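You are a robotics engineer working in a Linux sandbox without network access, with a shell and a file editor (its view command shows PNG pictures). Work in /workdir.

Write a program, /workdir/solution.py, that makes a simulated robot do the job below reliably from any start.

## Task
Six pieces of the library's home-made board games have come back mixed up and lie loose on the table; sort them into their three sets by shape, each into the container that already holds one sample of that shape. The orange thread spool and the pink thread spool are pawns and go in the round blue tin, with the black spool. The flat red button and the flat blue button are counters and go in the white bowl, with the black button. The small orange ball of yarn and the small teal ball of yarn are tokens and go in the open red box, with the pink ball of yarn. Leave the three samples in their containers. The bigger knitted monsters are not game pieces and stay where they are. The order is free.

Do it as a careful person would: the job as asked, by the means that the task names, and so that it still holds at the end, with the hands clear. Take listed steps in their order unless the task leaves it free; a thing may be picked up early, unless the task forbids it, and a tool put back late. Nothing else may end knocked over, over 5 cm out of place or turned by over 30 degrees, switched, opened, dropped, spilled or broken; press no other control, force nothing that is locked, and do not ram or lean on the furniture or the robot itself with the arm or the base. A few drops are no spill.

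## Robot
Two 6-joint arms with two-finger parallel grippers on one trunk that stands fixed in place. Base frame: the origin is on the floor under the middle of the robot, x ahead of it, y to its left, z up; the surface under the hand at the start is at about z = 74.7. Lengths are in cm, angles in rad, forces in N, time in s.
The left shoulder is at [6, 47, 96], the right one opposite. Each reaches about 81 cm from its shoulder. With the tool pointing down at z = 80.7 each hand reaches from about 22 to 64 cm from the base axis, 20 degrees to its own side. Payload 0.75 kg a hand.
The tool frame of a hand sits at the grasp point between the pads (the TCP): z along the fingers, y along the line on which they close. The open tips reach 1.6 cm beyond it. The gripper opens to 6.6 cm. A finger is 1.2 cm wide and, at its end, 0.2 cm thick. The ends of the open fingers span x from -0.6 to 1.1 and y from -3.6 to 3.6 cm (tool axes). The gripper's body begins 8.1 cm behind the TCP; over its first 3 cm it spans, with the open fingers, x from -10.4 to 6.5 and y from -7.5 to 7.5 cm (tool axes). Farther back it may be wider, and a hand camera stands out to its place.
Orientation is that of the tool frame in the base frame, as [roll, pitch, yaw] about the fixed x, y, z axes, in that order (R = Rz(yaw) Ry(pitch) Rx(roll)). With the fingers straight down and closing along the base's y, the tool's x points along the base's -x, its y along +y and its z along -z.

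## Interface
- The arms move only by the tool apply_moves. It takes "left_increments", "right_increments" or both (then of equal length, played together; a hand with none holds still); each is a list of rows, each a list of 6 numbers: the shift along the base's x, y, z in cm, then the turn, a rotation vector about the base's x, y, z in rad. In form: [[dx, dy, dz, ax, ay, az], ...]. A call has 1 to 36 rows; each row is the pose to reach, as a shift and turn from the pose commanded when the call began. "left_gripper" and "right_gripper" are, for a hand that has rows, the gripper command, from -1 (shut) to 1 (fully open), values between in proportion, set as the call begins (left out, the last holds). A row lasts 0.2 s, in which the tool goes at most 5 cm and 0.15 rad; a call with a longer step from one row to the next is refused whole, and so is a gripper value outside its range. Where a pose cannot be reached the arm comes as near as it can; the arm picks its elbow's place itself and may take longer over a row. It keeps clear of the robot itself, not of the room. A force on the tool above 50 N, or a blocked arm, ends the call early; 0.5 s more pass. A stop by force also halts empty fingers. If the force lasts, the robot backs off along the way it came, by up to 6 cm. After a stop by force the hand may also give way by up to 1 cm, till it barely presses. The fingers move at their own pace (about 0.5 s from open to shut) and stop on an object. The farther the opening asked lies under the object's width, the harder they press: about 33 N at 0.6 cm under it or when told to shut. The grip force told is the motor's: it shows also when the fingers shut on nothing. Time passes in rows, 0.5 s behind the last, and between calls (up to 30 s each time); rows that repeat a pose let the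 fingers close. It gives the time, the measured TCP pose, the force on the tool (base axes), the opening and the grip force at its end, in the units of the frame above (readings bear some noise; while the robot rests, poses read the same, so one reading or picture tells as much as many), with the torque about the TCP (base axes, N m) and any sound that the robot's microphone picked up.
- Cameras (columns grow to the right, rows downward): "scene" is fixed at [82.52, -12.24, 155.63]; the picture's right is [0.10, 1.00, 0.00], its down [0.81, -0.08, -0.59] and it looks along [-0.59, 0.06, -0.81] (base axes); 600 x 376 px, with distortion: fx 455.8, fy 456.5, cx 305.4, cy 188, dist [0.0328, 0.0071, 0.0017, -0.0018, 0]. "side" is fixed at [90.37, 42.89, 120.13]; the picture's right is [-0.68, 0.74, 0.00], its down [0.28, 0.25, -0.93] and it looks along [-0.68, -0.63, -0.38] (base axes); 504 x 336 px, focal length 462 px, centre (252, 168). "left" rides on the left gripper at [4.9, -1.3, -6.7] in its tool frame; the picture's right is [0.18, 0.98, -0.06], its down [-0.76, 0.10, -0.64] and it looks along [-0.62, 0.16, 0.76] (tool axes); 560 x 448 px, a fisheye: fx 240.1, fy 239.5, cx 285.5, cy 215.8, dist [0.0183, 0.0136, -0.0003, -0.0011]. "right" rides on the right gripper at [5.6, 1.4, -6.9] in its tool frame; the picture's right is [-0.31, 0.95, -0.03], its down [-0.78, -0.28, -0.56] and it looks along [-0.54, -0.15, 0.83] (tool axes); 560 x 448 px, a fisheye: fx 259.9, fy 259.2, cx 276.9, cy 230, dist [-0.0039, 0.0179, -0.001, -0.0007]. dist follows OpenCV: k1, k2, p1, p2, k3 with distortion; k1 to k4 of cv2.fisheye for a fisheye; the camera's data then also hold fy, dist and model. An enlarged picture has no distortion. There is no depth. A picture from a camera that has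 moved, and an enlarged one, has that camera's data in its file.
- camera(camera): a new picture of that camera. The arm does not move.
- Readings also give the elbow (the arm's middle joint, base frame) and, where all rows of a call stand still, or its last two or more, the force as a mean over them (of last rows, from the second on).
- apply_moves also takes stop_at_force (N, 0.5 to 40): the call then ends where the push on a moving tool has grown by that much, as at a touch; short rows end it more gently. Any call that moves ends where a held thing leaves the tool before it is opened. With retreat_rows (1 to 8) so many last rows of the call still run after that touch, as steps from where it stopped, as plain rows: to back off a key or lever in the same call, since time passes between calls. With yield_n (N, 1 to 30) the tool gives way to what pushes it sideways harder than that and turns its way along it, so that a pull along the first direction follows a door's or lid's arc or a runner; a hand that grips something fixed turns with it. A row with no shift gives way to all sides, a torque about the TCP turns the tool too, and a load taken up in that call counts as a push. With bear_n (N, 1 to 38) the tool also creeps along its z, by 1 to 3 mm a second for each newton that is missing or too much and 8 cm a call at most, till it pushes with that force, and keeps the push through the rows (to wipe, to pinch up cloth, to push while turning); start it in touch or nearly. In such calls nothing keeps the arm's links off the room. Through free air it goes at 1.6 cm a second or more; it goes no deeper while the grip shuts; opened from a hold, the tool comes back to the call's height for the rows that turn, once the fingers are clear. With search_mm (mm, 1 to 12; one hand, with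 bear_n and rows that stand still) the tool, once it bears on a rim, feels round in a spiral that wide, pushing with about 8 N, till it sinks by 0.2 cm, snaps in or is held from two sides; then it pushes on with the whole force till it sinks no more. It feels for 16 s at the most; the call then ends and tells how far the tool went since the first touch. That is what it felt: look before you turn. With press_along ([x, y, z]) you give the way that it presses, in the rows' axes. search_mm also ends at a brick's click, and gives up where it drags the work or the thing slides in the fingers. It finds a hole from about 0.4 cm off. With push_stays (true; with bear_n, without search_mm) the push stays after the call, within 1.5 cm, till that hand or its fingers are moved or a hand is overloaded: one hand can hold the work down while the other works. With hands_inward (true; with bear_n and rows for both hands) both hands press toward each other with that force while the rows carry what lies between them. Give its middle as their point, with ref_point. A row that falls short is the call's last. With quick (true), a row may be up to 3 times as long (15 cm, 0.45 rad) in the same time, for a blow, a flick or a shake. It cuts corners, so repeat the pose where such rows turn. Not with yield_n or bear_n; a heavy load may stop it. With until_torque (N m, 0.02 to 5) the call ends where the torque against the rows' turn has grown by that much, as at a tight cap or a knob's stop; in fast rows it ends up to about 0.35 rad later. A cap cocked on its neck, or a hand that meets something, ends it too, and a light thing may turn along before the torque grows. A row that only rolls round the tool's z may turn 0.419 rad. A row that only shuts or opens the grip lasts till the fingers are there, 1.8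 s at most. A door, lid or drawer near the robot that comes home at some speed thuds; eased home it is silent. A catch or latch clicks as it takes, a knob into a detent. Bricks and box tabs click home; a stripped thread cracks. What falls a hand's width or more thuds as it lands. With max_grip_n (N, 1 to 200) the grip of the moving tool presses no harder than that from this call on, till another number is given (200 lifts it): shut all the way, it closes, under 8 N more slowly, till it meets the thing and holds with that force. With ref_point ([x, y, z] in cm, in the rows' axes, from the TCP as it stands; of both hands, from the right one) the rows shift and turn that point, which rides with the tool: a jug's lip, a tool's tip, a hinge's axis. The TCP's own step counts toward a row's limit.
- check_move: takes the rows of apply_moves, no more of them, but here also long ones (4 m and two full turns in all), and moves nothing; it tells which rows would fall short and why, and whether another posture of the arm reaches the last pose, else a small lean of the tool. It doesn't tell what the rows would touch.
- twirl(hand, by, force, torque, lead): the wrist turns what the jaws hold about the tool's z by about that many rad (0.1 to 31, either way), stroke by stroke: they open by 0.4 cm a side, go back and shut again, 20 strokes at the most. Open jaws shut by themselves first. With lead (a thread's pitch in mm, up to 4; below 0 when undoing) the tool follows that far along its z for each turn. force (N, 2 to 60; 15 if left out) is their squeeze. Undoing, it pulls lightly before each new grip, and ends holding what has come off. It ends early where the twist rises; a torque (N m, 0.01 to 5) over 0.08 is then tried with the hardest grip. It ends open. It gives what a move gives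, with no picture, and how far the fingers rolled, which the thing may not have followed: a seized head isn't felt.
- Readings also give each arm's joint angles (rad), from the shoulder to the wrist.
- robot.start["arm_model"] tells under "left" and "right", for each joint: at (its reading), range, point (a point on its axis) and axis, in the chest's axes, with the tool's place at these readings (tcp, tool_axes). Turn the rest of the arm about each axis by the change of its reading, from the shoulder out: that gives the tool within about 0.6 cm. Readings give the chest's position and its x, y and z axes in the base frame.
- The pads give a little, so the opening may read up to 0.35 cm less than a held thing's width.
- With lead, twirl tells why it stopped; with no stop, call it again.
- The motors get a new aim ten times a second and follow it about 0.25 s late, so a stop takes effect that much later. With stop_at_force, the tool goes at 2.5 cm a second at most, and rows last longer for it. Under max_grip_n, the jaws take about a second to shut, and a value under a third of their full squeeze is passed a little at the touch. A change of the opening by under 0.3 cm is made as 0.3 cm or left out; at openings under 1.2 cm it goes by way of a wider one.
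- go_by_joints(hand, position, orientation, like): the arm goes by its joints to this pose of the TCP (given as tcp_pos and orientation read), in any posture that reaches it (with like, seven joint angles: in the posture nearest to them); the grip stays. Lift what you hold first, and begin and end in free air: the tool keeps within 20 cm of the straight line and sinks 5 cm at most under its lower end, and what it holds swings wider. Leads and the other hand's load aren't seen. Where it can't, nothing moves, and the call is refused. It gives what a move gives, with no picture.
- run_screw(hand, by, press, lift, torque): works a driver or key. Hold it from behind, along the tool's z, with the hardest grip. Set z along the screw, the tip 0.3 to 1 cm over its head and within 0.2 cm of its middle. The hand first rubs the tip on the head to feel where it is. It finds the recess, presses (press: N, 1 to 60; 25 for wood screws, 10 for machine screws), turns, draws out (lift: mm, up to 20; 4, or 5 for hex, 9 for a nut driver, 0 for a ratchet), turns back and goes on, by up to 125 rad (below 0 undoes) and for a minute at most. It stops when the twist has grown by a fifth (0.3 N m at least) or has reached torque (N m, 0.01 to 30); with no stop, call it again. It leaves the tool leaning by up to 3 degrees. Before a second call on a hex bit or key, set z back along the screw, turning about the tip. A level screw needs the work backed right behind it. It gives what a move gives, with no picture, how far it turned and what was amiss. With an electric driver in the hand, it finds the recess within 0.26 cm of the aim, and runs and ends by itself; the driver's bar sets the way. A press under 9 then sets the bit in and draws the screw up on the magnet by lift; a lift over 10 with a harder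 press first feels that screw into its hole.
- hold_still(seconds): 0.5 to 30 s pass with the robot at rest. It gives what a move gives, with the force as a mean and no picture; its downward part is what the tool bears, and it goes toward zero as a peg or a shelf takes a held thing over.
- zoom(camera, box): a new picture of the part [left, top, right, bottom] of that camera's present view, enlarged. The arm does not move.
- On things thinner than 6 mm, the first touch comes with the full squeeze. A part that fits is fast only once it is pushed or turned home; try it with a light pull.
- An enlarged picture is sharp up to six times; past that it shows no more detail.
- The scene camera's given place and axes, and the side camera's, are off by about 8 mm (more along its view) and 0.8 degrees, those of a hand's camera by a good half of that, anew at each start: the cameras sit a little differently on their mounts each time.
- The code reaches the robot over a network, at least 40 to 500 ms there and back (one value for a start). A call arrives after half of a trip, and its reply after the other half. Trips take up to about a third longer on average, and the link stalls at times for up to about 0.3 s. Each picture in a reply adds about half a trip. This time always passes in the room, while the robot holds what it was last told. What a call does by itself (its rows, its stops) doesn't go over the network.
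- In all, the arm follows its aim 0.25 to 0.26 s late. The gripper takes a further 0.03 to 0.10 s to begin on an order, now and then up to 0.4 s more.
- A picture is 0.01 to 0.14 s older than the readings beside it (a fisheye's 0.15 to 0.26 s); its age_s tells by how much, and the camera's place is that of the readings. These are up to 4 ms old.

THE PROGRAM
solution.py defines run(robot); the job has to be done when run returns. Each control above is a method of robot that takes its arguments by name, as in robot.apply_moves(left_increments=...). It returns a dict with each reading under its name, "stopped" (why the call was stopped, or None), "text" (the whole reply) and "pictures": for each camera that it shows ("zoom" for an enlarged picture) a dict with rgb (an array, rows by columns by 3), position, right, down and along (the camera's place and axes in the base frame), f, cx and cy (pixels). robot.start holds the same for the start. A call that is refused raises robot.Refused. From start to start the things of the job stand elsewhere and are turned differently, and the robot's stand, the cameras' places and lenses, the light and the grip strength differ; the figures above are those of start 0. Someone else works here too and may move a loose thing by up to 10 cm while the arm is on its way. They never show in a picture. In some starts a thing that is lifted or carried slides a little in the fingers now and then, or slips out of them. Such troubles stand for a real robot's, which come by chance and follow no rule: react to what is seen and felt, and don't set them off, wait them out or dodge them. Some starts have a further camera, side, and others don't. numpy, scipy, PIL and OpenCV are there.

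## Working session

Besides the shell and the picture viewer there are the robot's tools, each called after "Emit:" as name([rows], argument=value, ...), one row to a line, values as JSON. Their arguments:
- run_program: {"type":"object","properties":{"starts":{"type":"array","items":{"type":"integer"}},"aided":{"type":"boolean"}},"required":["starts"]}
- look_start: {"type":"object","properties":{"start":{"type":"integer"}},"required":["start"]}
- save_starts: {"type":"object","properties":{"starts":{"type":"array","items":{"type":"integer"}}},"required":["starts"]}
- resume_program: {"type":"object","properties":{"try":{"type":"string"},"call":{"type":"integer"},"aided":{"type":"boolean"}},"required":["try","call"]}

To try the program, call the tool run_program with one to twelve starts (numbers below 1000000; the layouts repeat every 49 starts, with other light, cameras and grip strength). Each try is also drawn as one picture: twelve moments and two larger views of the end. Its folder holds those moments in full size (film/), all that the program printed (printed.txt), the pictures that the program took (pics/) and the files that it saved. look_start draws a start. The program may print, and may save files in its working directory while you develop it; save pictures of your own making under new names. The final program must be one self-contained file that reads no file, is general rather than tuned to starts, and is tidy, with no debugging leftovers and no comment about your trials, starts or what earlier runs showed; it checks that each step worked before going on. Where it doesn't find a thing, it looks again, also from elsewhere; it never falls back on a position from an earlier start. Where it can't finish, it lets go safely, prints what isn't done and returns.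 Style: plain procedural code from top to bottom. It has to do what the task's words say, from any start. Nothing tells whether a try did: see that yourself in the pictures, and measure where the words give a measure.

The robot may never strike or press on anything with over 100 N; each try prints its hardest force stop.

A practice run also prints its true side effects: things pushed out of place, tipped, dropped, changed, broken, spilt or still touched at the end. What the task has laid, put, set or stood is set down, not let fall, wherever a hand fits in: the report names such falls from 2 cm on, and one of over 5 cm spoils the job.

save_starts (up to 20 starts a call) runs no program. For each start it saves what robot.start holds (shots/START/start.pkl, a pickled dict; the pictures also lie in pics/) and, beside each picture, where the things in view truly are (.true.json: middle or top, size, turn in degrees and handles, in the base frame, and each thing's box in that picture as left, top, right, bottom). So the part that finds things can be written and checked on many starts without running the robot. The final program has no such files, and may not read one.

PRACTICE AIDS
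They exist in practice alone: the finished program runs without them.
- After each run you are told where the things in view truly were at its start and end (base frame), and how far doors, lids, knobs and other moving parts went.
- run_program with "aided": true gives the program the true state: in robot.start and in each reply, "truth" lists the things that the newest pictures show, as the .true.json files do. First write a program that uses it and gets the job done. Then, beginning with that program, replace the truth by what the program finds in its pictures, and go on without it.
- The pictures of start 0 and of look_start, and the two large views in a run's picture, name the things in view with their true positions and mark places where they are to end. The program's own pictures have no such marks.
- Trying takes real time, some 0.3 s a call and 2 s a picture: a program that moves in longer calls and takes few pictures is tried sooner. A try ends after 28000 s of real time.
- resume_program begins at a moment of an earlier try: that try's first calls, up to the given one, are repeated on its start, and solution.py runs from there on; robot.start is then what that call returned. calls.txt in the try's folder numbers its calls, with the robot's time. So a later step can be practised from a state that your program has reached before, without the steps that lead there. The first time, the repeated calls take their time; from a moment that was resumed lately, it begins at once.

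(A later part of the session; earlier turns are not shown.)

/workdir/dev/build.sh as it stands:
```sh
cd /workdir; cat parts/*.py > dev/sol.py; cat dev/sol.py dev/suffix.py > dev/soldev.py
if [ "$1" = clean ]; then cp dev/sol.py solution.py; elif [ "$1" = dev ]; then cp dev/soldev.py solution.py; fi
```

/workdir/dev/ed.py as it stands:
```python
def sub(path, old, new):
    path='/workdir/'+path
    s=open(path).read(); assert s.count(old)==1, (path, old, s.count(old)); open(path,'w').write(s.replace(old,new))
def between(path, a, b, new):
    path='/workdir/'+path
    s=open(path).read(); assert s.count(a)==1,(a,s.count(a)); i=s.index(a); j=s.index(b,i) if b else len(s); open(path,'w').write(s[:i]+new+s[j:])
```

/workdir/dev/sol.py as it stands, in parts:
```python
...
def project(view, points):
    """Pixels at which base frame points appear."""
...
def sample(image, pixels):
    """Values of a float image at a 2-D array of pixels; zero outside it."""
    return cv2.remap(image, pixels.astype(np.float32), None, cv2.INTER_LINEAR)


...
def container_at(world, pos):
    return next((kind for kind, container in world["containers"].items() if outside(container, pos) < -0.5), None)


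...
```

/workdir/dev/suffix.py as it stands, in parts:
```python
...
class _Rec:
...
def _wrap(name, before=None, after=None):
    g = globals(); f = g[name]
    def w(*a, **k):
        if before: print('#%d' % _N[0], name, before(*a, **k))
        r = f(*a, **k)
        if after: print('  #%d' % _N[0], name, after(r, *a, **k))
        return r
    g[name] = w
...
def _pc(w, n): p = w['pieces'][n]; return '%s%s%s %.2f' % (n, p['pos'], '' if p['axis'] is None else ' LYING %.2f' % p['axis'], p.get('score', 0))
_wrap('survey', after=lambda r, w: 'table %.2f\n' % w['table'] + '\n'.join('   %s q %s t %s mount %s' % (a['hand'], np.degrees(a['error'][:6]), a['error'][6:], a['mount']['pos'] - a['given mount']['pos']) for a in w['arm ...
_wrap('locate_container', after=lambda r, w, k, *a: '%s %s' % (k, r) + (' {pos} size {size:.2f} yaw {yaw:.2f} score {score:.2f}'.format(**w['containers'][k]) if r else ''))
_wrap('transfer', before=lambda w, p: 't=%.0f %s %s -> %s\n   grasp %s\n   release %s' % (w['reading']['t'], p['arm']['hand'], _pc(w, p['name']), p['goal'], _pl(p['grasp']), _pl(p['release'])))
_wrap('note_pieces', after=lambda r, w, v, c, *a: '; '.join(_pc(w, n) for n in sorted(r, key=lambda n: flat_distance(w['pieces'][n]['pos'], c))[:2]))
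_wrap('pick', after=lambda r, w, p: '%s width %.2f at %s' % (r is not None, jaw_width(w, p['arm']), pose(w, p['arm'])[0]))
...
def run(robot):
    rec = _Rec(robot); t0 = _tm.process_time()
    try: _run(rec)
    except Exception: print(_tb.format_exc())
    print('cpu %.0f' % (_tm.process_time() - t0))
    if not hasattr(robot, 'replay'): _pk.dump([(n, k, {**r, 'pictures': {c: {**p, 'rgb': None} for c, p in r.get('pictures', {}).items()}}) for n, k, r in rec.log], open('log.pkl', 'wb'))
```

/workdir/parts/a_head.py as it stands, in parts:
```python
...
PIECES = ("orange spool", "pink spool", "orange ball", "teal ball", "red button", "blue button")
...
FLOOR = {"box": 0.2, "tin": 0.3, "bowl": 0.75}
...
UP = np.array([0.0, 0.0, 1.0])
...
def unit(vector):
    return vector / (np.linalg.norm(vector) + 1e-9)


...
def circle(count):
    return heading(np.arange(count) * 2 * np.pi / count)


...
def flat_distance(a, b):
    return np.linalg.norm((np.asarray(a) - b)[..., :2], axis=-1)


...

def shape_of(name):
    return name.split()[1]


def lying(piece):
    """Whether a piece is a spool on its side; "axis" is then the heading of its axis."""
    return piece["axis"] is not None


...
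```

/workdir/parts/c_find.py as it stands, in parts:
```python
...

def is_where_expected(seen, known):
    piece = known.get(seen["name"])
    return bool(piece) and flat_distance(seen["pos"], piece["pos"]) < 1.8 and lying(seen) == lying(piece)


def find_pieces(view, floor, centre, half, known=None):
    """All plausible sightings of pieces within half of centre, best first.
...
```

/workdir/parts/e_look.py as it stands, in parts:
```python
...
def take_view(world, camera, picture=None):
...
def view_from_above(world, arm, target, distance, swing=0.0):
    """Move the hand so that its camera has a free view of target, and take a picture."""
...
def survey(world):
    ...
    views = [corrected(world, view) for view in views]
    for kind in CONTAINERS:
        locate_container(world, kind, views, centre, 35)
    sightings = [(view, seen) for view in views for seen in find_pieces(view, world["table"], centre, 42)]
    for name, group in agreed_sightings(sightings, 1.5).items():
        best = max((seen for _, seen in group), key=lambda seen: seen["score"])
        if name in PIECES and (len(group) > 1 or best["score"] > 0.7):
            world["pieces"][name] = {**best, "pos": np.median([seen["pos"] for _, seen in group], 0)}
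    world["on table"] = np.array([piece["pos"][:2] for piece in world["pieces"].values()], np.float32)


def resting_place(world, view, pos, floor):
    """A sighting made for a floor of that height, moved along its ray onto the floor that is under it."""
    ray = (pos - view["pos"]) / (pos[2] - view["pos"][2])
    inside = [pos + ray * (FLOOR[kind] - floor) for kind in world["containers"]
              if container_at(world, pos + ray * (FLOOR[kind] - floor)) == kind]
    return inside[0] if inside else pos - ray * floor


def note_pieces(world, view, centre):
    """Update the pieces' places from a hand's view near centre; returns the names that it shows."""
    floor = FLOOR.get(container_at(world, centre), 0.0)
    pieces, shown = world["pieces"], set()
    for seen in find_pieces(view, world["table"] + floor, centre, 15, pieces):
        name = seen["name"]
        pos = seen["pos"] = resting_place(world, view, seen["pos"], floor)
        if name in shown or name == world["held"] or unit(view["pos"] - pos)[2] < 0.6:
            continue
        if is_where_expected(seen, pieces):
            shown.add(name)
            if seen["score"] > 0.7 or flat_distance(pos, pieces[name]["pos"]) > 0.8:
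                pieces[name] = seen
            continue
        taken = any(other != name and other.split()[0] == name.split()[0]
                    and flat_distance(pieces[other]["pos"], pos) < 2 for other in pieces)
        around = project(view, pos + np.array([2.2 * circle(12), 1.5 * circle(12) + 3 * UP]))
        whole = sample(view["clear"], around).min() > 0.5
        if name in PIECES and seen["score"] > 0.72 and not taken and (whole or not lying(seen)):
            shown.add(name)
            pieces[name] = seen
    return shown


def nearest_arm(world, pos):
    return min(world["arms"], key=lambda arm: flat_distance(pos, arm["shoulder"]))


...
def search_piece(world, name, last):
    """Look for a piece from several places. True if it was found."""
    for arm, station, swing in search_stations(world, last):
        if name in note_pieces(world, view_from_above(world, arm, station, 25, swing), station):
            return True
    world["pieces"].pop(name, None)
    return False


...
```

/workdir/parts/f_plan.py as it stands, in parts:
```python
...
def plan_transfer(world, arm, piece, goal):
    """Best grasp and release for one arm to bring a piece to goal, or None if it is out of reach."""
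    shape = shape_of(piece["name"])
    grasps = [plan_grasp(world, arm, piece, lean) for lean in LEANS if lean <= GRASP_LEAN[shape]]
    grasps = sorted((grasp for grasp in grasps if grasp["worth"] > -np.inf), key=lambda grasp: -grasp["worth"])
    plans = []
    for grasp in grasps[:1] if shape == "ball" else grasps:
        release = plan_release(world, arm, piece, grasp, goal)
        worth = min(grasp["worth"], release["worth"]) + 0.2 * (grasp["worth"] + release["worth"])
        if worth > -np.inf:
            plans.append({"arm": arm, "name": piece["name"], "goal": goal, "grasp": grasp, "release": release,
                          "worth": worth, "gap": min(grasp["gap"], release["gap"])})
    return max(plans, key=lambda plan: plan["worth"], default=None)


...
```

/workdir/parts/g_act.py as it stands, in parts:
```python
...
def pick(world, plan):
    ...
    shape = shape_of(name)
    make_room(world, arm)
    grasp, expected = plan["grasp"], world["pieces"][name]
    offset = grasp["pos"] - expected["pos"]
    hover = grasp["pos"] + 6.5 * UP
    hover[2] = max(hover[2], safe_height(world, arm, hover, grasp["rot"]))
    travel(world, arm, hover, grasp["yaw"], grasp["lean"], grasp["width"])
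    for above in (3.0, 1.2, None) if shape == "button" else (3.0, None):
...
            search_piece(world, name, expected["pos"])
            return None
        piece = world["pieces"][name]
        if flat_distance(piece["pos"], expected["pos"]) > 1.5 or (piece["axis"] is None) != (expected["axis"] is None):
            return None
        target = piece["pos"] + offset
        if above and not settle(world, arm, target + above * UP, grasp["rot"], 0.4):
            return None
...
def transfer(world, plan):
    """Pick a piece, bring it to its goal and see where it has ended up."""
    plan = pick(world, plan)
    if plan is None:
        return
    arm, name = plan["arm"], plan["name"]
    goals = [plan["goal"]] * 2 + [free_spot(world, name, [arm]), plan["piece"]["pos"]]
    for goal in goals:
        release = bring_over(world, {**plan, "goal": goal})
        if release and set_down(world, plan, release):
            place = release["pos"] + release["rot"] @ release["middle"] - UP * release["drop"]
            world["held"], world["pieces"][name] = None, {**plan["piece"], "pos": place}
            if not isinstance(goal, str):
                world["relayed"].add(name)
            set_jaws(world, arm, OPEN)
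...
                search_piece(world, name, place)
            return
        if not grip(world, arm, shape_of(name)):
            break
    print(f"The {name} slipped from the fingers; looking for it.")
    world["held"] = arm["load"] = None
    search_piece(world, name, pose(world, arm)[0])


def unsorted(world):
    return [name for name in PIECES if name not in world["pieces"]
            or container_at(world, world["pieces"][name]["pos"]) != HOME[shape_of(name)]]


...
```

Emit:
run_program(starts=[0,1,2], aided=true)

```text
start 0: the program ran to its end; ended at 364 s after 241 calls; force stops 0; side effects: none; picture: runs/007_start0/film.png
truly, at the start (base frame, cm): thread spool middle [35.0, 6.1, 76.7], turned -78.0 degrees; biscuit tin middle [52.0, 9.4, 78.2], turned -95.0 degrees; thread spool middle [35.8, -24.6, 76.7], turned 43.0 degrees; button middle [38.3, -15.9, 74.8], turned -57.0 degrees; bead bowl middle [52.5, -8.7, 76.8], turned -95.0 degrees; button middle [35.4, 0.8, 74.8], turned 48.0 degrees; yarn oddment middle [34.9, -6.5, 76.1]; gift box middle [49.1, -25.5, 79.4], turned -95.0 degrees; yarn oddment middle [43.7, -6.2, 76.1]; yarn oddment middle [49.1, -25.5, 76.3]; thread spool middle [52.0, 9.4, 77.0], turned -95.0 degrees; eyeless monster topper middle [55.2, -39.0, 76.2], turned -140.0 degrees; button middle [52.5, -8.7, 75.6], turned -95.0 degrees
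truly, at the end (base frame, cm): thread spool middle [55.2, 6.3, 77.0], turned -69.0 degrees; biscuit tin middle [52.0, 9.4, 78.2], turned -95.0 degrees; thread spool middle [49.4, 12.0, 77.0], turned 97.0 degrees; button middle [52.6, -8.7, 76.0], turned -8.0 degrees; bead bowl middle [52.5, -8.7, 76.8], turned -95.0 degrees; button middle [52.6, -8.8, 76.3], turned 35.0 degrees; yarn oddment middle [53.4, -25.8, 76.3]; gift box middle [49.1, -25.5, 79.4], turned -95.0 degrees; yarn oddment middle [48.3, -29.5, 76.3]; eyeless monster topper middle [55.2, -39.0, 76.2], turned -140.0 degrees; yarn oddment middle [49.1, -25.5, 76.3]; knitted square middle [59.1, -52.8, 75.0], its own corners [[55.6, -47.2, 75.1], [55.4, -57.2, 74.9], [62.3, -58.3, 74.9], [62.4, -48.3, 75.0]], 100% lying open; knitted eye middle [56.8, -62.6, 76.1], turned -95.0 degrees; knitted eye middle [56.4, -66.7, 76.0], turned -45.0 degrees; knitted eye middle [60.5, -62.9, 76.1], turned 55.0 degrees; eye tray middle [58.3, -66.9, 75.3], turned -95.0 degrees
truly, parts that move: needle ring turns from 0 (shut) to 360 (open) degrees: 0 at the start, 0 to 0 on the way, 0 at the end; knitting mill crank turns from 0 (shut) to 360 (open) degrees: 0 at the start, 0 to 0 on the way, 0 at the end; row counter button slides from 0 (shut) to 4 (open) mm: -0 at the start, -0 to -0 on the way, -0 at the end; counter reset button slides from 0 (shut) to 4 (open) mm: -0 at the start, -0 to -0 on the way, -0 at the end
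  #133 settle True 3 miss [-0.09 -0.15 -0.17] [-0.17  0.28 -0.06]
  #138 touch_down True h 0.19 F [-0.1, 1.8, 3.8]
  #139 pick True width 2.05 at [ 38.45 -15.92  74.84]
  #143 locate_container bowl True [52.8  -8.35 74.65] size 5.08 yaw 0.00 score 0.49
  #150 set_down True [52.82 -8.33 76.38] yaw 0.79 lean 0.24 w 3.2 gap 1.04 drop 0.3
  #152 note_pieces red button[52.88 -8.24 75.57] 1.00
#152 transfer t=246 right blue button[35.43  1.02 74.82] 0.96 -> bowl
   grasp [35.43  1.02 74.72] yaw 1.02 lean 0.00 w 4.6 gap 3.00
   release [52.82 -8.33 76.73] yaw 0.79 lean 0.24 w 3.2 gap 1.23 drop 0.3
  #155 note_pieces blue button[35.44  1.   74.82] 1.00
  #157 note_pieces blue button[35.46  1.03 74.82] 1.00
  #160 note_pieces blue button[35.49  1.04 74.82] 1.00
  #167 touch_down True h 0.15 F [-11.5, -17.9, 4.2]
  #168 pick True width 2.07 at [35.7   1.02 74.77]
  #172 locate_container bowl True [52.8  -8.35 74.65] size 5.08 yaw 0.00 score 0.55
  #178 set_down True [52.82 -8.33 76.73] yaw 0.79 lean 0.24 w 3.2 gap 1.23 drop 0.3
  #180 note_pieces blue button[52.98 -8.27 75.57] 1.00
#180 transfer t=280 right pink spool[ 35.94 -24.5   76.65] 0.93 -> [38.6  -0.1  74.65]
   grasp [ 36.02 -24.48  76.95] yaw 0.26 lean 0.12 w 5.3 gap 3.00
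   release [38.64 -0.03 77.4 ] yaw 1.05 lean 0.12 w 4.9 gap 3.00 drop 0.3
  #183 note_pieces pink spool[ 35.91 -24.26  76.7 ] 0.83
  #185 note_pieces pink spool[ 35.9  -24.38  76.65] 0.91
  #187 pick True width 2.43 at [ 35.85 -24.38  76.65]
  #191 note_pieces 
  #203 touch_down True h 1.97 F [6.6, 9.6, 6.0]
  #206 set_down True [38.64 -0.03 77.4 ] yaw 1.05 lean 0.12 w 4.9 gap 3.00 drop 0.3
  #208 note_pieces pink spool[38.86  0.17 76.6 ] 0.91
#208 transfer t=315 left pink spool[38.86  0.17 76.6 ] 0.91 -> tin
   grasp [38.86  0.17 76.85] yaw -0.96 lean 0.00 w 5.3 gap 3.00
   release [49.65 12.4  77.65] yaw -0.79 lean 0.00 w 3.9 gap 1.06 drop 0.3
  #213 note_pieces pink spool[38.83  0.31 76.85] 0.73; black spool[51.92  9.71 77.1 ] 0.78
  #215 note_pieces pink spool[38.78  0.38 76.75] 0.80
  #218 pick True width 2.54 at [38.63  0.32 76.85]
  #222 locate_container tin True [52.15  9.75 74.65] size 8.02 yaw 0.00 score 0.59
  #226 settle True 3 miss [-0.08 -0.08 -0.11] [ 0.04 -0.09 -0.05]
  #234 touch_down True h 2.49 F [-4.6, 2.8, 6.5]
  #237 set_down True [49.32 12.58 77.65] yaw -0.79 lean 0.00 w 3.9 gap 1.04 drop 0.3
  #239 note_pieces pink spool[49.32 12.58 77.1 ] 0.80; black spool[51.77  9.71 77.1 ] 0.78
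All six pieces are sorted.
cpu 41

start 1: the program ran to its end; ended at 603 s after 321 calls; force stops 0; side effects: topper orange was pushed out of place; picture: runs/007_start1/film.png
truly, at the start (base frame, cm): thread spool middle [36.7, 25.3, 77.3], turned 99.0 degrees; biscuit tin middle [51.3, 19.1, 78.3], turned -94.0 degrees; thread spool middle [33.6, -3.2, 77.3], turned 176.0 degrees; button middle [35.7, 0.8, 75.3], turned 25.0 degrees; bead bowl middle [51.9, 1.0, 77.3], turned -94.0 degrees; button middle [43.3, 8.0, 75.3], turned 105.0 degrees; yarn oddment middle [34.6, -10.0, 76.6]; gift box middle [48.7, -15.8, 79.8], turned -94.0 degrees; yarn oddment middle [36.6, 11.0, 76.6]; yarn oddment middle [48.7, -15.8, 76.8]; button middle [51.9, 1.0, 76.1], turned -94.0 degrees; thread spool middle [51.3, 19.1, 77.6], turned -94.0 degrees; three-eyed monster topper middle [60.5, -15.5, 77.2], turned -112.0 degrees; eyeless monster topper middle [59.8, -28.4, 76.7], turned -157.0 degrees; row counter button middle [61.9, 25.7, 77.6], slid to -0.0 (shut 0.0, open 0.4)
truly, at the end (base frame, cm): thread spool middle [54.7, 17.1, 77.6], turned 148.0 degrees; biscuit tin middle [51.2, 19.1, 78.3], turned -94.0 degrees; thread spool middle [48.0, 16.3, 77.6], turned 117.0 degrees; button middle [51.9, 0.8, 76.5], turned 38.0 degrees; bead bowl middle [51.9, 1.0, 77.3], turned -94.0 degrees; button middle [51.7, 1.0, 76.8], turned 100.0 degrees; yarn oddment middle [51.4, -16.8, 76.8]; gift box middle [47.2, -15.8, 79.8], turned -97.0 degrees; yarn oddment middle [47.9, -12.6, 76.8]; counter reset button middle [64.5, 52.6, 91.5], slid to -0.0 (shut 0.0, open 0.4); knitted eye middle [56.5, -53.0, 76.6], turned -94.0 degrees; knitted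 eye middle [56.2, -57.0, 76.6], turned -44.0 degrees; knitted eye middle [55.9, -61.0, 76.6], turned 6.0 degrees; knitted square middle [58.8, -43.1, 75.5], its own corners [[55.3, -37.5, 75.6], [55.2, -47.6, 75.4], [62.1, -48.6, 75.4], [62.1, -38.6, 75.4]], 100% lying open; eye tray middle [58.2, -57.2, 75.9], turned -94.0 degrees; knitted eye middle [60.5, -53.3, 76.5], turned 56.0 degrees
truly, parts that move: row counter button slides from 0 (shut) to 4 (open) mm: -0 at the start, -0 to -0 on the way, -0 at the end; counter reset button slides from 0 (shut) to 4 (open) mm: -0 at the start, -0 to -0 on the way, -0 at the end; knitting mill crank turns from 0 (shut) to 360 (open) degrees: 0 at the start, 0 to 0 on the way, 0 at the end; needle ring turns from 0 (shut) to 360 (open) degrees: 0 at the start, 0 to 0 on the way, 0 at the end
YING 2.88 0.70 -> [37.4  -0.21 74.69]
   grasp [ 60.08 -15.86  75.46] yaw -0.26 lean 0.24 w 5.3 gap -1.47
   release [37.52 -0.09 75.76] yaw 0.79 lean 0.24 w 4.9 gap 3.00 drop 0.3
  #259 note_pieces orange spool[ 60.52 -14.8   76.14] LYING 2.88 0.58
  #262 note_pieces 
#262 search_piece orange spool [ 59.92 -15.82  76.14]
  #266 note_pieces orange spool[ 59.94 -15.74  76.14] LYING 2.88 0.69; orange ball[ 51.25 -17.13  76.34] 0.95
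  #266 search_piece True
  #266 pick False width 6.60 at [ 58.11 -18.51  89.18]
#266 transfer t=495 right orange spool[ 59.94 -15.74  76.14] LYING 2.88 0.69 -> [37.4  -0.21 74.69]
   grasp [ 60.1  -15.78  75.46] yaw -0.26 lean 0.24 w 5.3 gap -1.45
   release [37.52 -0.09 75.76] yaw 0.79 lean 0.24 w 4.9 gap 3.00 drop 0.3
  #269 note_pieces orange spool[ 60.53 -14.78  76.14] LYING 2.88 0.60
  #271 note_pieces orange spool[ 59.48 -15.03  76.14] LYING 1.05 0.55
  #274 settle True 3 miss [-0.23  0.08 -0.15] [-0.5   0.22  0.28]
  #275 pick True width 2.60 at [ 59.56 -14.96  75.31]
  #279 note_pieces 
  #282 settle True 3 miss [-0.13  0.16 -0.12] [0.15 0.27 0.19]
  #291 touch_down True h 0.61 F [7.0, 12.9, 6.3]
  #294 set_down True [37.52 -0.09 75.76] yaw 0.79 lean 0.24 w 4.9 gap 3.00 drop 0.3
  #296 note_pieces 
#296 search_piece orange spool [37.4  -0.21 76.14]
  #300 note_pieces orange spool[37.36  1.1  76.14] LYING 0.79 0.73; blue button[52.46  1.07 75.62] 0.90
  #300 search_piece True
#300 transfer t=550 left orange spool[37.36  1.1  76.14] LYING 0.79 0.73 -> tin
   grasp [37.19  0.93 75.49] yaw -2.36 lean 0.36 w 5.3 gap 2.73
   release [54.93 16.62 76.09] yaw -0.52 lean 0.36 w 3.9 gap 0.60 drop 0.3
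  #305 note_pieces 
#305 search_piece orange spool [37.36  1.1  76.14]
  #308 note_pieces blue button[52.38  0.53 75.62] 0.81; pink spool[47.95 16.03 77.14] 0.84
  #311 note_pieces orange spool[38.38 -0.37 76.14] LYING 0.52 0.72; blue button[52.61  0.7  75.62] 0.72
  #311 search_piece True
  #311 pick False width 6.58 at [36.43  2.99 90.63]
#311 transfer t=578 left orange spool[38.38 -0.37 76.14] LYING 0.52 0.72 -> tin
   grasp [38.6  -0.24 75.49] yaw 0.52 lean 0.36 w 5.3 gap 2.73
   release [54.93 16.62 76.09] yaw -0.52 lean 0.36 w 3.9 gap 0.60 drop 0.3
  #314 note_pieces 
#314 search_piece orange spool [38.38 -0.37 76.14]
  #319 note_pieces orange spool[37.26  1.18 76.14] LYING 0.79 0.74; blue button[52.43  1.07 75.62] 0.89
  #319 search_piece True
  #319 pick False width 5.27 at [ 33.25  47.17 102.16]
Not sorted: orange spool.
cpu 45

start 2: the program ran to its end; ended at 325 s after 198 calls; force stops 0; side effects: none; picture: runs/007_start2/film.png
truly, at the start (base frame, cm): thread spool middle [36.6, 6.2, 76.4], turned 149.0 degrees; biscuit tin middle [51.8, 9.3, 77.6], turned -96.0 degrees; thread spool middle [37.9, -1.6, 76.4], turned 38.0 degrees; button middle [32.9, -31.7, 74.5], turned -18.0 degrees; bead bowl middle [51.9, -8.8, 76.5], turned -96.0 degrees; button middle [36.5, 3.1, 74.5], turned 84.0 degrees; yarn oddment middle [38.5, -22.0, 75.8]; gift box middle [48.2, -25.5, 78.9], turned -96.0 degrees; yarn oddment middle [37.7, -8.9, 75.8]; thread spool middle [51.8, 9.3, 76.7], turned -96.0 degrees; button middle [51.9, -8.8, 75.3], turned -96.0 degrees; yarn oddment middle [48.2, -25.5, 76.0]
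truly, at the end (base frame, cm): thread spool middle [54.8, 6.0, 76.7], turned -176.0 degrees; biscuit tin middle [51.8, 9.3, 77.6], turned -96.0 degrees; thread spool middle [48.9, 12.2, 76.7], turned -76.0 degrees; button middle [51.9, -9.2, 75.6], turned -3.0 degrees; bead bowl middle [51.9, -8.8, 76.5], turned -96.0 degrees; button middle [51.9, -8.9, 76.0], turned 71.0 degrees; yarn oddment middle [52.0, -25.9, 76.0]; gift box middle [48.2, -25.5, 78.9], turned -96.0 degrees; yarn oddment middle [48.1, -21.3, 76.0]; eyeless monster topper middle [55.7, -38.5, 75.9], turned -54.0 degrees; knitted square middle [57.5, -53.0, 74.6], its own corners [[54.1, -47.3, 74.8], [53.7, -57.4, 74.6], [60.6, -58.6, 74.6], [60.9, -48.6, 74.6]], 100% lying open; yarn oddment middle [48.2, -25.5, 76.0]; knitted eye middle [54.7, -62.7, 75.6], turned -96.0 degrees; knitted eye middle [54.3, -66.8, 75.8], turned -46.0 degrees; knitted eye middle [58.9, -63.2, 75.8], turned 54.0 degrees; knitted eye middle [53.9, -71.0, 75.7], turned 4.0 degrees
truly, parts that move: needle ring turns from 0 (shut) to 360 (open) degrees: 0 at the start, 0 to 0 on the way, 0 at the end; knitting mill crank turns from 0 (shut) to 360 (open) degrees: 0 at the start, 0 to 0 on the way, 0 at the end; row counter button slides from 0 (shut) to 4 (open) mm: -0 at the start, -0 to -0 on the way, -0 at the end; counter reset button slides from 0 (shut) to 4 (open) mm: -0 at the start, -0 to -0 on the way, -0 at the end
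s orange ball[ 39.14 -21.47  75.88] 0.96; red button[ 33.59 -31.41  74.61] 0.94
  #109 pick True width 1.48 at [ 39.18 -21.5   74.99]
  #113 locate_container box True [ 48.86 -25.04  74.43] size 6.08 yaw 1.46 score 0.54
  #118 settle True 3 miss [0.22 0.05 0.01] [-0.04  0.23 -0.27]
  #121 set_down True [ 52.52 -25.37  76.46] yaw -0.09 lean 0.24 w 3.9 gap 0.86 drop 1.1
  #123 note_pieces orange ball[ 52.35 -25.36  76.08] 0.96
#123 transfer t=211 right teal ball[38.25 -8.46 75.88] 0.99 -> box
   grasp [38.25 -8.46 75.13] yaw 0.87 lean 0.00 w 5.6 gap 3.00
   release [ 49.27 -21.38  76.46] yaw 1.46 lean 0.24 w 3.9 gap 0.86 drop 1.1
  #126 note_pieces teal ball[38.33 -8.51 75.88] 0.98
  #128 note_pieces teal ball[38.28 -8.48 75.88] 0.96
  #130 pick True width 1.32 at [38.14 -8.6  74.76]
  #134 locate_container box True [ 48.71 -24.89  74.43] size 6.08 yaw 1.46 score 0.58
  #140 set_down True [ 49.12 -21.23  76.46] yaw 1.46 lean 0.24 w 3.9 gap 0.86 drop 1.1
  #142 note_pieces teal ball[ 48.57 -20.95  76.08] 0.99; orange ball[ 52.2  -25.21  76.08] 0.96
#142 transfer t=245 right red button[ 33.59 -31.41  74.61] 0.94 -> bowl
   grasp [ 33.59 -31.41  74.51] yaw 0.51 lean 0.00 w 4.6 gap 2.08
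   release [52.57 -8.53 76.04] yaw 0.79 lean 0.12 w 3.2 gap 1.39 drop 0.3
  #145 note_pieces red button[ 33.53 -31.28  74.61] 1.00
  #147 note_pieces red button[ 33.58 -31.23  74.61] 1.00
  #149 note_pieces red button[ 33.54 -31.22  74.61] 1.00
  #154 touch_down True h 0.25 F [-2.2, -4.2, 4.9]
  #155 pick True width 2.05 at [ 33.67 -31.33  74.68]
  #159 locate_container bowl True [52.41 -8.39 74.43] size 5.36 yaw 0.00 score 0.50
  #166 set_down True [52.42 -8.38 76.04] yaw 0.79 lean 0.12 w 3.2 gap 1.39 drop 0.3
  #168 note_pieces red button[52.53 -8.67 75.36] 1.00
#168 transfer t=282 right blue button[36.88  3.48 74.61] 0.82 -> bowl
   grasp [36.88  3.48 74.51] yaw 1.02 lean 0.00 w 4.6 gap 3.00
   release [52.42 -8.38 76.39] yaw 0.79 lean 0.12 w 3.2 gap 1.51 drop 0.3
  #171 note_pieces blue button[37.03  3.42 74.61] 0.99
  #173 note_pieces blue button[37.02  3.47 74.61] 1.00
  #176 note_pieces blue button[37.04  3.45 74.61] 1.00
  #182 touch_down True h 0.12 F [9.1, 16.4, 4.0]
  #183 pick True width 2.04 at [37.21  3.45 74.52]
  #187 locate_container bowl True [52.41 -8.39 74.43] size 5.36 yaw 0.00 score 0.51
  #194 set_down True [52.42 -8.38 76.39] yaw 0.79 lean 0.12 w 3.2 gap 1.51 drop 0.3
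  #196 note_pieces blue button[52.72 -8.36 75.36] 1.00
All six pieces are sorted.
cpu 33
```

```bash
cd /workdir && ls -la runs/007_start1/*.pkl; cut -c1-200 runs/007_start1/printed.txt | head -130 | grep -v "settle True"
```

```text
  #44 locate_container box True [ 48.95 -16.06  74.69] size 6.18 yaw 1.50 score 0.77
  #44 locate_container tin True [51.35 18.84 74.69] size 7.18 yaw 0.00 score 0.80
  #44 locate_container bowl True [52.15  0.74 74.69] size 5.36 yaw 0.00 score 0.72
  #44 survey table 74.69
   right q [-0.8   0.21 -0.16  2.45  1.29  0.11] t [ 0.5  -0.4  -0.14] mount [-0.44 -0.22  0.68]
   left q [-0.25 -0.3   0.03  1.27 -1.9  -0.66] t [-0.51 -0.25 -0.35] mount [ 0.44 -0.07 -0.34]
   pink ball[ 48.95 -16.06  76.34] 0.00; black spool[51.35 18.84 77.14] 0.00; black button[52.15  0.74 75.62] 0.00; orange spool[36.79 25.1  76.79] 0.98; blue button[43.42  7.75 74.87] 0.94; pink spoo
#44 transfer t=80 left orange spool[36.79 25.1  76.79] 0.98 -> tin
   grasp [36.85 24.78 77.27] yaw -1.38 lean 0.48 w 5.3 gap 3.00
   release [55.09 16.68 77.92] yaw -0.52 lean 0.48 w 3.9 gap 1.33 drop 0.3
  #47 note_pieces orange spool[36.67 24.98 76.84] 0.97
  #50 note_pieces orange spool[36.73 24.86 76.79] 0.97
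  #52 pick True width 2.65 at [37.04 24.54 77.55]
  #56 locate_container tin True [51.5  18.59 74.69] size 7.18 yaw 0.00 score 0.49
  #64 touch_down True h 3.46 F [-0.2, 0.7, 0.0]
  #67 set_down True [55.24 16.43 77.92] yaw -0.52 lean 0.48 w 3.9 gap 1.33 drop 0.3
  #69 note_pieces orange spool[54.91 16.54 76.99] 0.87; black spool[51.5  18.59 77.14] 0.00
#69 transfer t=139 left pink spool[33.69 -3.49 76.72] 0.96 -> tin
   grasp [33.77 -3.8  77.12] yaw -1.32 lean 0.48 w 5.3 gap 2.86
   release [48.44 15.53 77.85] yaw -2.36 lean 0.48 w 3.9 gap 1.29 drop 0.3
  #72 note_pieces pink spool[33.64 -3.52 76.74] 0.92; red button[35.66  0.5  74.87] 0.92
  #74 note_pieces pink spool[33.64 -3.61 76.69] 0.94; red button[35.65  0.55 74.87] 0.93
  #77 pick True width 2.53 at [33.69 -3.79 76.91]
  #81 locate_container tin True [51.25 18.74 74.69] size 7.18 yaw 0.00 score 0.46
  #90 touch_down True h 2.72 F [-16.1, 7.6, 5.6]
  #93 set_down True [48.19 15.68 77.85] yaw -2.36 lean 0.48 w 3.9 gap 1.29 drop 0.3
  #95 note_pieces pink spool[47.95 16.03 77.14] 0.84; black spool[51.25 18.74 77.14] 0.00
#95 transfer t=183 right orange ball[ 34.51 -10.1   76.14] 0.96 -> box
   grasp [ 34.51 -10.1   75.39] yaw 0.53 lean 0.00 w 5.6 gap 2.45
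   release [ 52.62 -16.32  76.71] yaw -0.07 lean 0.24 w 3.9 gap 0.95 drop 1.1
  #100 note_pieces orange ball[ 34.73 -10.14  76.14] 0.98
  #102 note_pieces orange ball[ 34.74 -10.14  76.14] 0.98
  #104 pick True width 1.38 at [ 34.62 -10.04  75.41]
  #108 locate_container box True [ 49.05 -16.21  74.69] size 6.18 yaw 1.50 score 0.49
  #114 set_down True [ 52.72 -16.47  76.71] yaw -0.07 lean 0.24 w 3.9 gap 0.95 drop 1.1
  #116 note_pieces 
#116 search_piece orange ball [ 52.54 -16.46  76.34]
  #119 note_pieces orange ball[ 52.85 -16.94  76.34] 0.99; orange spool[ 61.06 -15.04  76.14] LYING 1.31 0.75
  #119 search_piece True
#119 transfer t=235 right teal ball[36.58 10.88 76.14] 0.96 -> box
   grasp [36.74 11.19 75.48] yaw 1.08 lean 0.48 w 5.6 gap 3.00
   release [ 49.29 -12.79  77.11] yaw 1.50 lean 0.24 w 3.9 gap 1.22 drop 1.5
  #122 note_pieces teal ball[36.78 10.9  76.14] 0.97; blue button[43.5   7.85 74.87] 0.99
  #124 note_pieces teal ball[36.81 10.91 76.14] 0.92; blue button[43.53  7.88 74.87] 1.00
  #127 pick True width 1.43 at [37.12 11.36 75.45]
  #131 locate_container box True [ 48.9  -15.86  74.69] size 6.18 yaw 1.52 score 0.53
  #141 set_down True [ 49.14 -12.44  77.11] yaw 1.50 lean 0.24 w 3.9 gap 1.22 drop 1.5
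  #143 note_pieces teal ball[ 48.86 -12.76  76.34] 0.96; orange ball[ 52.66 -16.86  76.34] 0.80
#143 transfer t=283 left red button[35.65  0.55 74.87] 0.93 -> bowl
   grasp [35.65  0.55 74.77] yaw -1.00 lean 0.00 w 4.6 gap 2.63
   release [52.17  0.72 76.54] yaw -0.79 lean 0.36 w 3.2 gap 0.92 drop 0.3
  #148 note_pieces red button[35.75  0.56 74.87] 0.96; blue button[43.44  7.76 74.87] 0.90
  #150 note_pieces red button[35.74  0.56 74.87] 0.97; blue button[43.43  7.77 74.87] 0.94
  #152 note_pieces red button[35.74  0.54 74.87] 0.97; blue button[43.48  7.77 74.87] 0.96
  #157 touch_down True h 0.06 F [-1.6, 2.7, 8.4]
  #158 pick True width 2.05 at [35.86  0.54 74.73]
  #162 locate_container bowl True [52.    0.49 74.69] size 5.36 yaw 0.00 score 0.64
  #169 set_down True [52.02  0.47 76.54] yaw -0.79 lean 0.36 w 3.2 gap 0.92 drop 0.3
  #171 note_pieces red button[52.24  0.33 75.62] 0.87
#171 transfer t=333 left blue button[43.48  7.77 74.87] 0.96 -> bowl
   grasp [43.48  7.77 74.77] yaw -0.68 lean 0.00 w 4.6 gap 1.23
   release [52.02  0.47 76.89] yaw -0.79 lean 0.36 w 3.2 gap 1.15 drop 0.3
  #174 note_pieces blue button[43.41  7.73 74.87] 0.96; pink spool[47.95 16.03 77.14] 0.84
  #177 note_pieces blue button[43.42  7.73 74.87] 0.98
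  #179 note_pieces blue button[43.44  7.72 74.87] 0.99
  #183 touch_down True h 0.47 F [1.1, -1.4, 1.2]
  #185 pick False width 4.53 at [43.5   7.5  75.17]
#185 transfer t=355 left blue button[43.44  7.72 74.87] 0.99 -> bowl
   grasp [43.44  7.72 74.77] yaw -0.68 lean 0.00 w 4.6 gap 1.29
   release [52.02  0.47 76.89] yaw -0.79 lean 0.36 w 3.2 gap 1.15 drop 0.3
  #189 note_pieces blue button[42.9   7.2  74.87] 0.95; pink spool[47.95 16.03 77.14] 0.84
  #192 note_pieces blue button[42.95  7.21 74.87] 0.99
  #194 note_pieces blue button[42.92  7.19 74.87] 0.99
  #200 touch_down True h 0.17 F [-12.5, 13.1, 8.6]
  #201 pick True width 2.07 at [43.28  7.33 74.82]
  #205 locate_container bowl True [52.    0.49 74.69] size 5.36 yaw 0.00 score 0.64
  #213 set_down True [52.02  0.47 76.89] yaw -0.79 lean 0.36 w 3.2 gap 1.15 drop 0.3
  #215 note_pieces blue button[52.19  0.38 75.62] 0.94
#215 transfer t=400 right orange spool[ 61.06 -15.04  76.14] LYING 1.31 0.75 -> [37.4  -0.21 74.69]
   grasp [ 61.13 -14.8   75.49] yaw 1.31 lean 0.36 w 5.3 gap -0.82
   release [37.57 -0.04 75.79] yaw 0.79 lean 0.36 w 4.9 gap 3.00 drop 0.3
  #220 note_pieces teal ball[ 48.86 -12.76  76.34] 0.96
#220 search_piece orange spool [ 61.06 -15.04  76.14]
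  #223 note_pieces orange spool[ 60.03 -15.55  76.14] LYING 2.88 0.71; orange ball[ 52.72 -16.93  76.34] 0.93
  #223 search_piece True
  #223 pick False width 6.60 at [ 58.22 -17.85  91.57]
#223 transfer t=419 right orange spool[ 60.03 -15.55  76.14] LYING 2.88 0.71 -> [37.4  -0.21 74.69]
   grasp [ 60.26 -15.62  75.49] yaw -0.26 lean 0.36 w 5.3 gap -2.26
   release [37.57 -0.04 75.79] yaw 0.79 lean 0.36 w 4.9 gap 3.00 drop 0.3
  #226 note_pieces orange spool[ 60.03 -15.55  76.14] LYING 2.88 0.71
  #230 note_pieces 
#230 search_piece orange spool [ 60.03 -15.55  76.14]
  #234 note_pieces orange spool[ 60.04 -15.42  76.14] LYING 2.62 0.71; orange ball[ 51.91 -17.25  76.34] 0.98
  #234 search_piece True
  #234 pick False width 6.60 at [ 57.99 -18.29  89.6 ]
#234 transfer t=438 right orange spool[ 60.04 -15.42  76.14] LYING 2.62 0.71 -> [37.4  -0.21 74.69]
   grasp [ 60.32 -15.58  75.52] yaw -0.52 lean 0.48 w 3.9 gap -1.74
   release [37.68 -0.05 75.82] yaw 0.52 lean 0.48 w 4.9 gap 3.00 drop 0.3
  #237 note_pieces orange spool[ 60.58 -14.7   76.14] LYING 2.88 0.55
  #240 settle False 3 miss [ 0.65 -0.23  1.13] [ 0.   -0.91  0.3 ]
  #240 pick False width 3.98 at [ 61.51 -15.09  79.66]
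#240 transfer t=451 right orange spool[ 60.58 -14.7   76.14] LYING 2.88 0.55 -> [37.4  -0.21 74.69]
   grasp [ 60.89 -14.79  75.52] yaw -0.26 lean 0.48 w 5.3 gap -2.33
   release [37.68 -0.05 75.82] yaw 0.52 lean 0.48 w 4.9 gap 3.00 drop 0.3
  #244 note_pieces 
#244 search_piece orange spool [ 60.58 -14.7   76.14]
  #247 note_pieces orange spool[ 59.96 -15.73  76.14] LYING 2.88 0.69; orange ball[ 51.21 -17.16  76.34] 0.97
  #247 search_piece True
  #247 pick False width 6.60 at [ 57.73 -17.81  89.56]
#247 transfer t=461 right orange spool[ 59.96 -15.73  76.14] LYING 2.88 0.69 -> [37.4  -0.21 74.69]
   grasp [ 60.12 -15.77  75.46] yaw -0.26 lean 0.24 w 5.3 gap -1.43
   release [37.52 -0.09 75.76] yaw 0.79 lean 0.24 w 4.9 gap 3.00 drop 0.3
  #250 note_pieces orange spool[ 60.55 -14.8   76.14] LYING 2.88 0.59
  #252 note_pieces 
#252 search_piece orange spool [ 59.96 -15.73  76.14]
  #256 note_pieces orange spool[ 59.92 -15.82  76.14] LYING 2.88 0.70; orange ball[ 51.16 -17.16  76.34] 0.93
  #256 search_piece True
  #256 pick False width 6.60 at [ 58.03 -18.15  89.16]
#256 transfer t=478 right orange spool[ 59.92 -15.82  76.14] LYING 2.88 0.70 -> [37.4  -0.21 74.69]
   grasp [ 60.08 -15.86  75.46] yaw -0.26 lean 0.24 w 5.3 gap -1.47
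   release [37.52 -0.09 75.76] yaw 0.79 lean 0.24 w 4.9 gap 3.00 drop 0.3
  #259 note_pieces orange spool[ 60.52 -14.8   76.14] LYING 2.88 0.58
  #262 note_pieces 
#262 search_piece orange spool [ 59.92 -15.82  76.14]
  #266 note_pieces orange spool[ 59.94 -15.74  76.14] LYING 2.88 0.69; orange ball[ 51.25 -17.13  76.34] 0.95
  #266 search_piece True
  #266 pick False width 6.60 at [ 58.11 -18.51  89.18]ls: cannot access 'runs/007_start1/*.pkl': No such file or directory
```

```bash
cd /workdir && python - <<'EOF'
import sys; sys.path.insert(0,'dev')
from ed import *
sub('dev/suffix.py',"if not hasattr(robot, 'replay'):","if getattr(robot, 'replay', None) is not True:")
between('parts/e_look.py','def note_pieces(','def nearest_arm(','''def has_moved(world, view, seen, wanted):
    """Whether a sighting away from a piece's known place is that piece, and not something like it."""
    name, pos = seen["name"], seen["pos"]
    around = project(view, pos + np.array([2.2 * circle(12), 1.5 * circle(12) + 3 * UP]))
    if name not in PIECES or (lying(seen) and sample(view["clear"], around).min() < 0.5):
        return False
    others = [piece for piece in world["pieces"].values() if piece["name"] != name]
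    if any(alike(seen, other, 2.0) for other in others) or any(alike(seen, other, 3.0) for other in world["decoys"]):
        return False
    if name == wanted:
        return seen["score"] > 0.75
    last = world["pieces"].get(name, seen)
    return name in unsorted(world) and seen["score"] > 0.85 and not lying(seen) and flat_distance(pos, last["pos"]) < 12


def note_pieces(world, view, centre, wanted=None):
    """Update the pieces' places from a hand's view near centre. True if it shows the wanted one."""
    floor = FLOOR.get(container_at(world, centre), 0.0)
    pieces, shown = world["pieces"], set()
    sightings = [{**seen, "pos": resting_place(world, view, seen["pos"], floor)}
                 for seen in find_pieces(view, world["table"] + floor, centre, 15, pieces)]
    for seen in sorted(sightings, key=lambda seen: not is_where_expected(seen, pieces)):
        name = seen["name"]
        if name in shown or name == world["held"] or unit(view["pos"] - seen["pos"])[2] < 0.6:
            continue
        if is_where_expected(seen, pieces) or has_moved(world, view, seen, wanted):
            shown.add(name)
            if seen["score"] > 0.7 or flat_distance(seen["pos"], pieces[name]["pos"]) > 0.8:
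                pieces[name] = seen
    return wanted in shown


''')
sub('parts/e_look.py','if name in note_pieces(world, view_from_above(world, arm, station, 25, swing), station):','if note_pieces(world, view_from_above(world, arm, station, 25, swing), station, name):')
sub('parts/e_look.py','''    world["on table"] =''','''    world["decoys"] = [seen for _, seen in sightings
                       if not any(alike(seen, piece, 5.0) for piece in world["pieces"].values())
                       and sum(alike(seen, other, 2.0) for _, other in sightings) > 1
                       and container_at(world, seen["pos"]) is None]
    world["on table"] =''')
sub('parts/c_find.py','def is_where_expected(','''def alike(seen, other, reach):
    """Whether two sightings are of the same colour and within reach of each other."""
    return colour_of(seen["name"]) == colour_of(other["name"]) and flat_distance(seen["pos"], other["pos"]) < reach


def is_where_expected(''')
sub('parts/a_head.py','def shape_of(','''def colour_of(name):
    return name.split()[0]


def shape_of(''')
sub('parts/g_act.py','if name not in note_pieces(world, take_view(world, arm["hand"]), expected["pos"]):','if not note_pieces(world, take_view(world, arm["hand"]), expected["pos"], name):')
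sub('parts/g_act.py','if name not in note_pieces(world, take_view(world, arm["hand"]), place):','if not note_pieces(world, take_view(world, arm["hand"]), place, name):')
sub('parts/f_plan.py','if grasp["worth"] > -np.inf), key','if grasp["worth"] > -1), key')
sub('dev/suffix.py',"""lambda r, w, v, c, *a: '; '.join(_pc(w, n) for n in sorted(r, key=lambda n: flat_distance(w['pieces'][n]['pos'], c))[:2]))""","""lambda r, w, v, c, n=None: _pc(w, n) if r else r)
_wrap('has_moved', after=lambda r, w, v, s, n: '%s %s %s %.2f %s' % (r, s['name'], s['pos'], s['score'], s['axis']))""")
sub('dev/suffix.py',"""+ '; '.join(_pc(w, n) for n in w['pieces']))""","""+ '; '.join(_pc(w, n) for n in w['pieces'] if n in PIECES) + '\\n   decoys ' + '; '.join('%s%s' % (s['name'], s['pos'][:2]) for s in w['decoys']))""")
EOF
sh dev/build.sh dev
```

```text
(no output)
```

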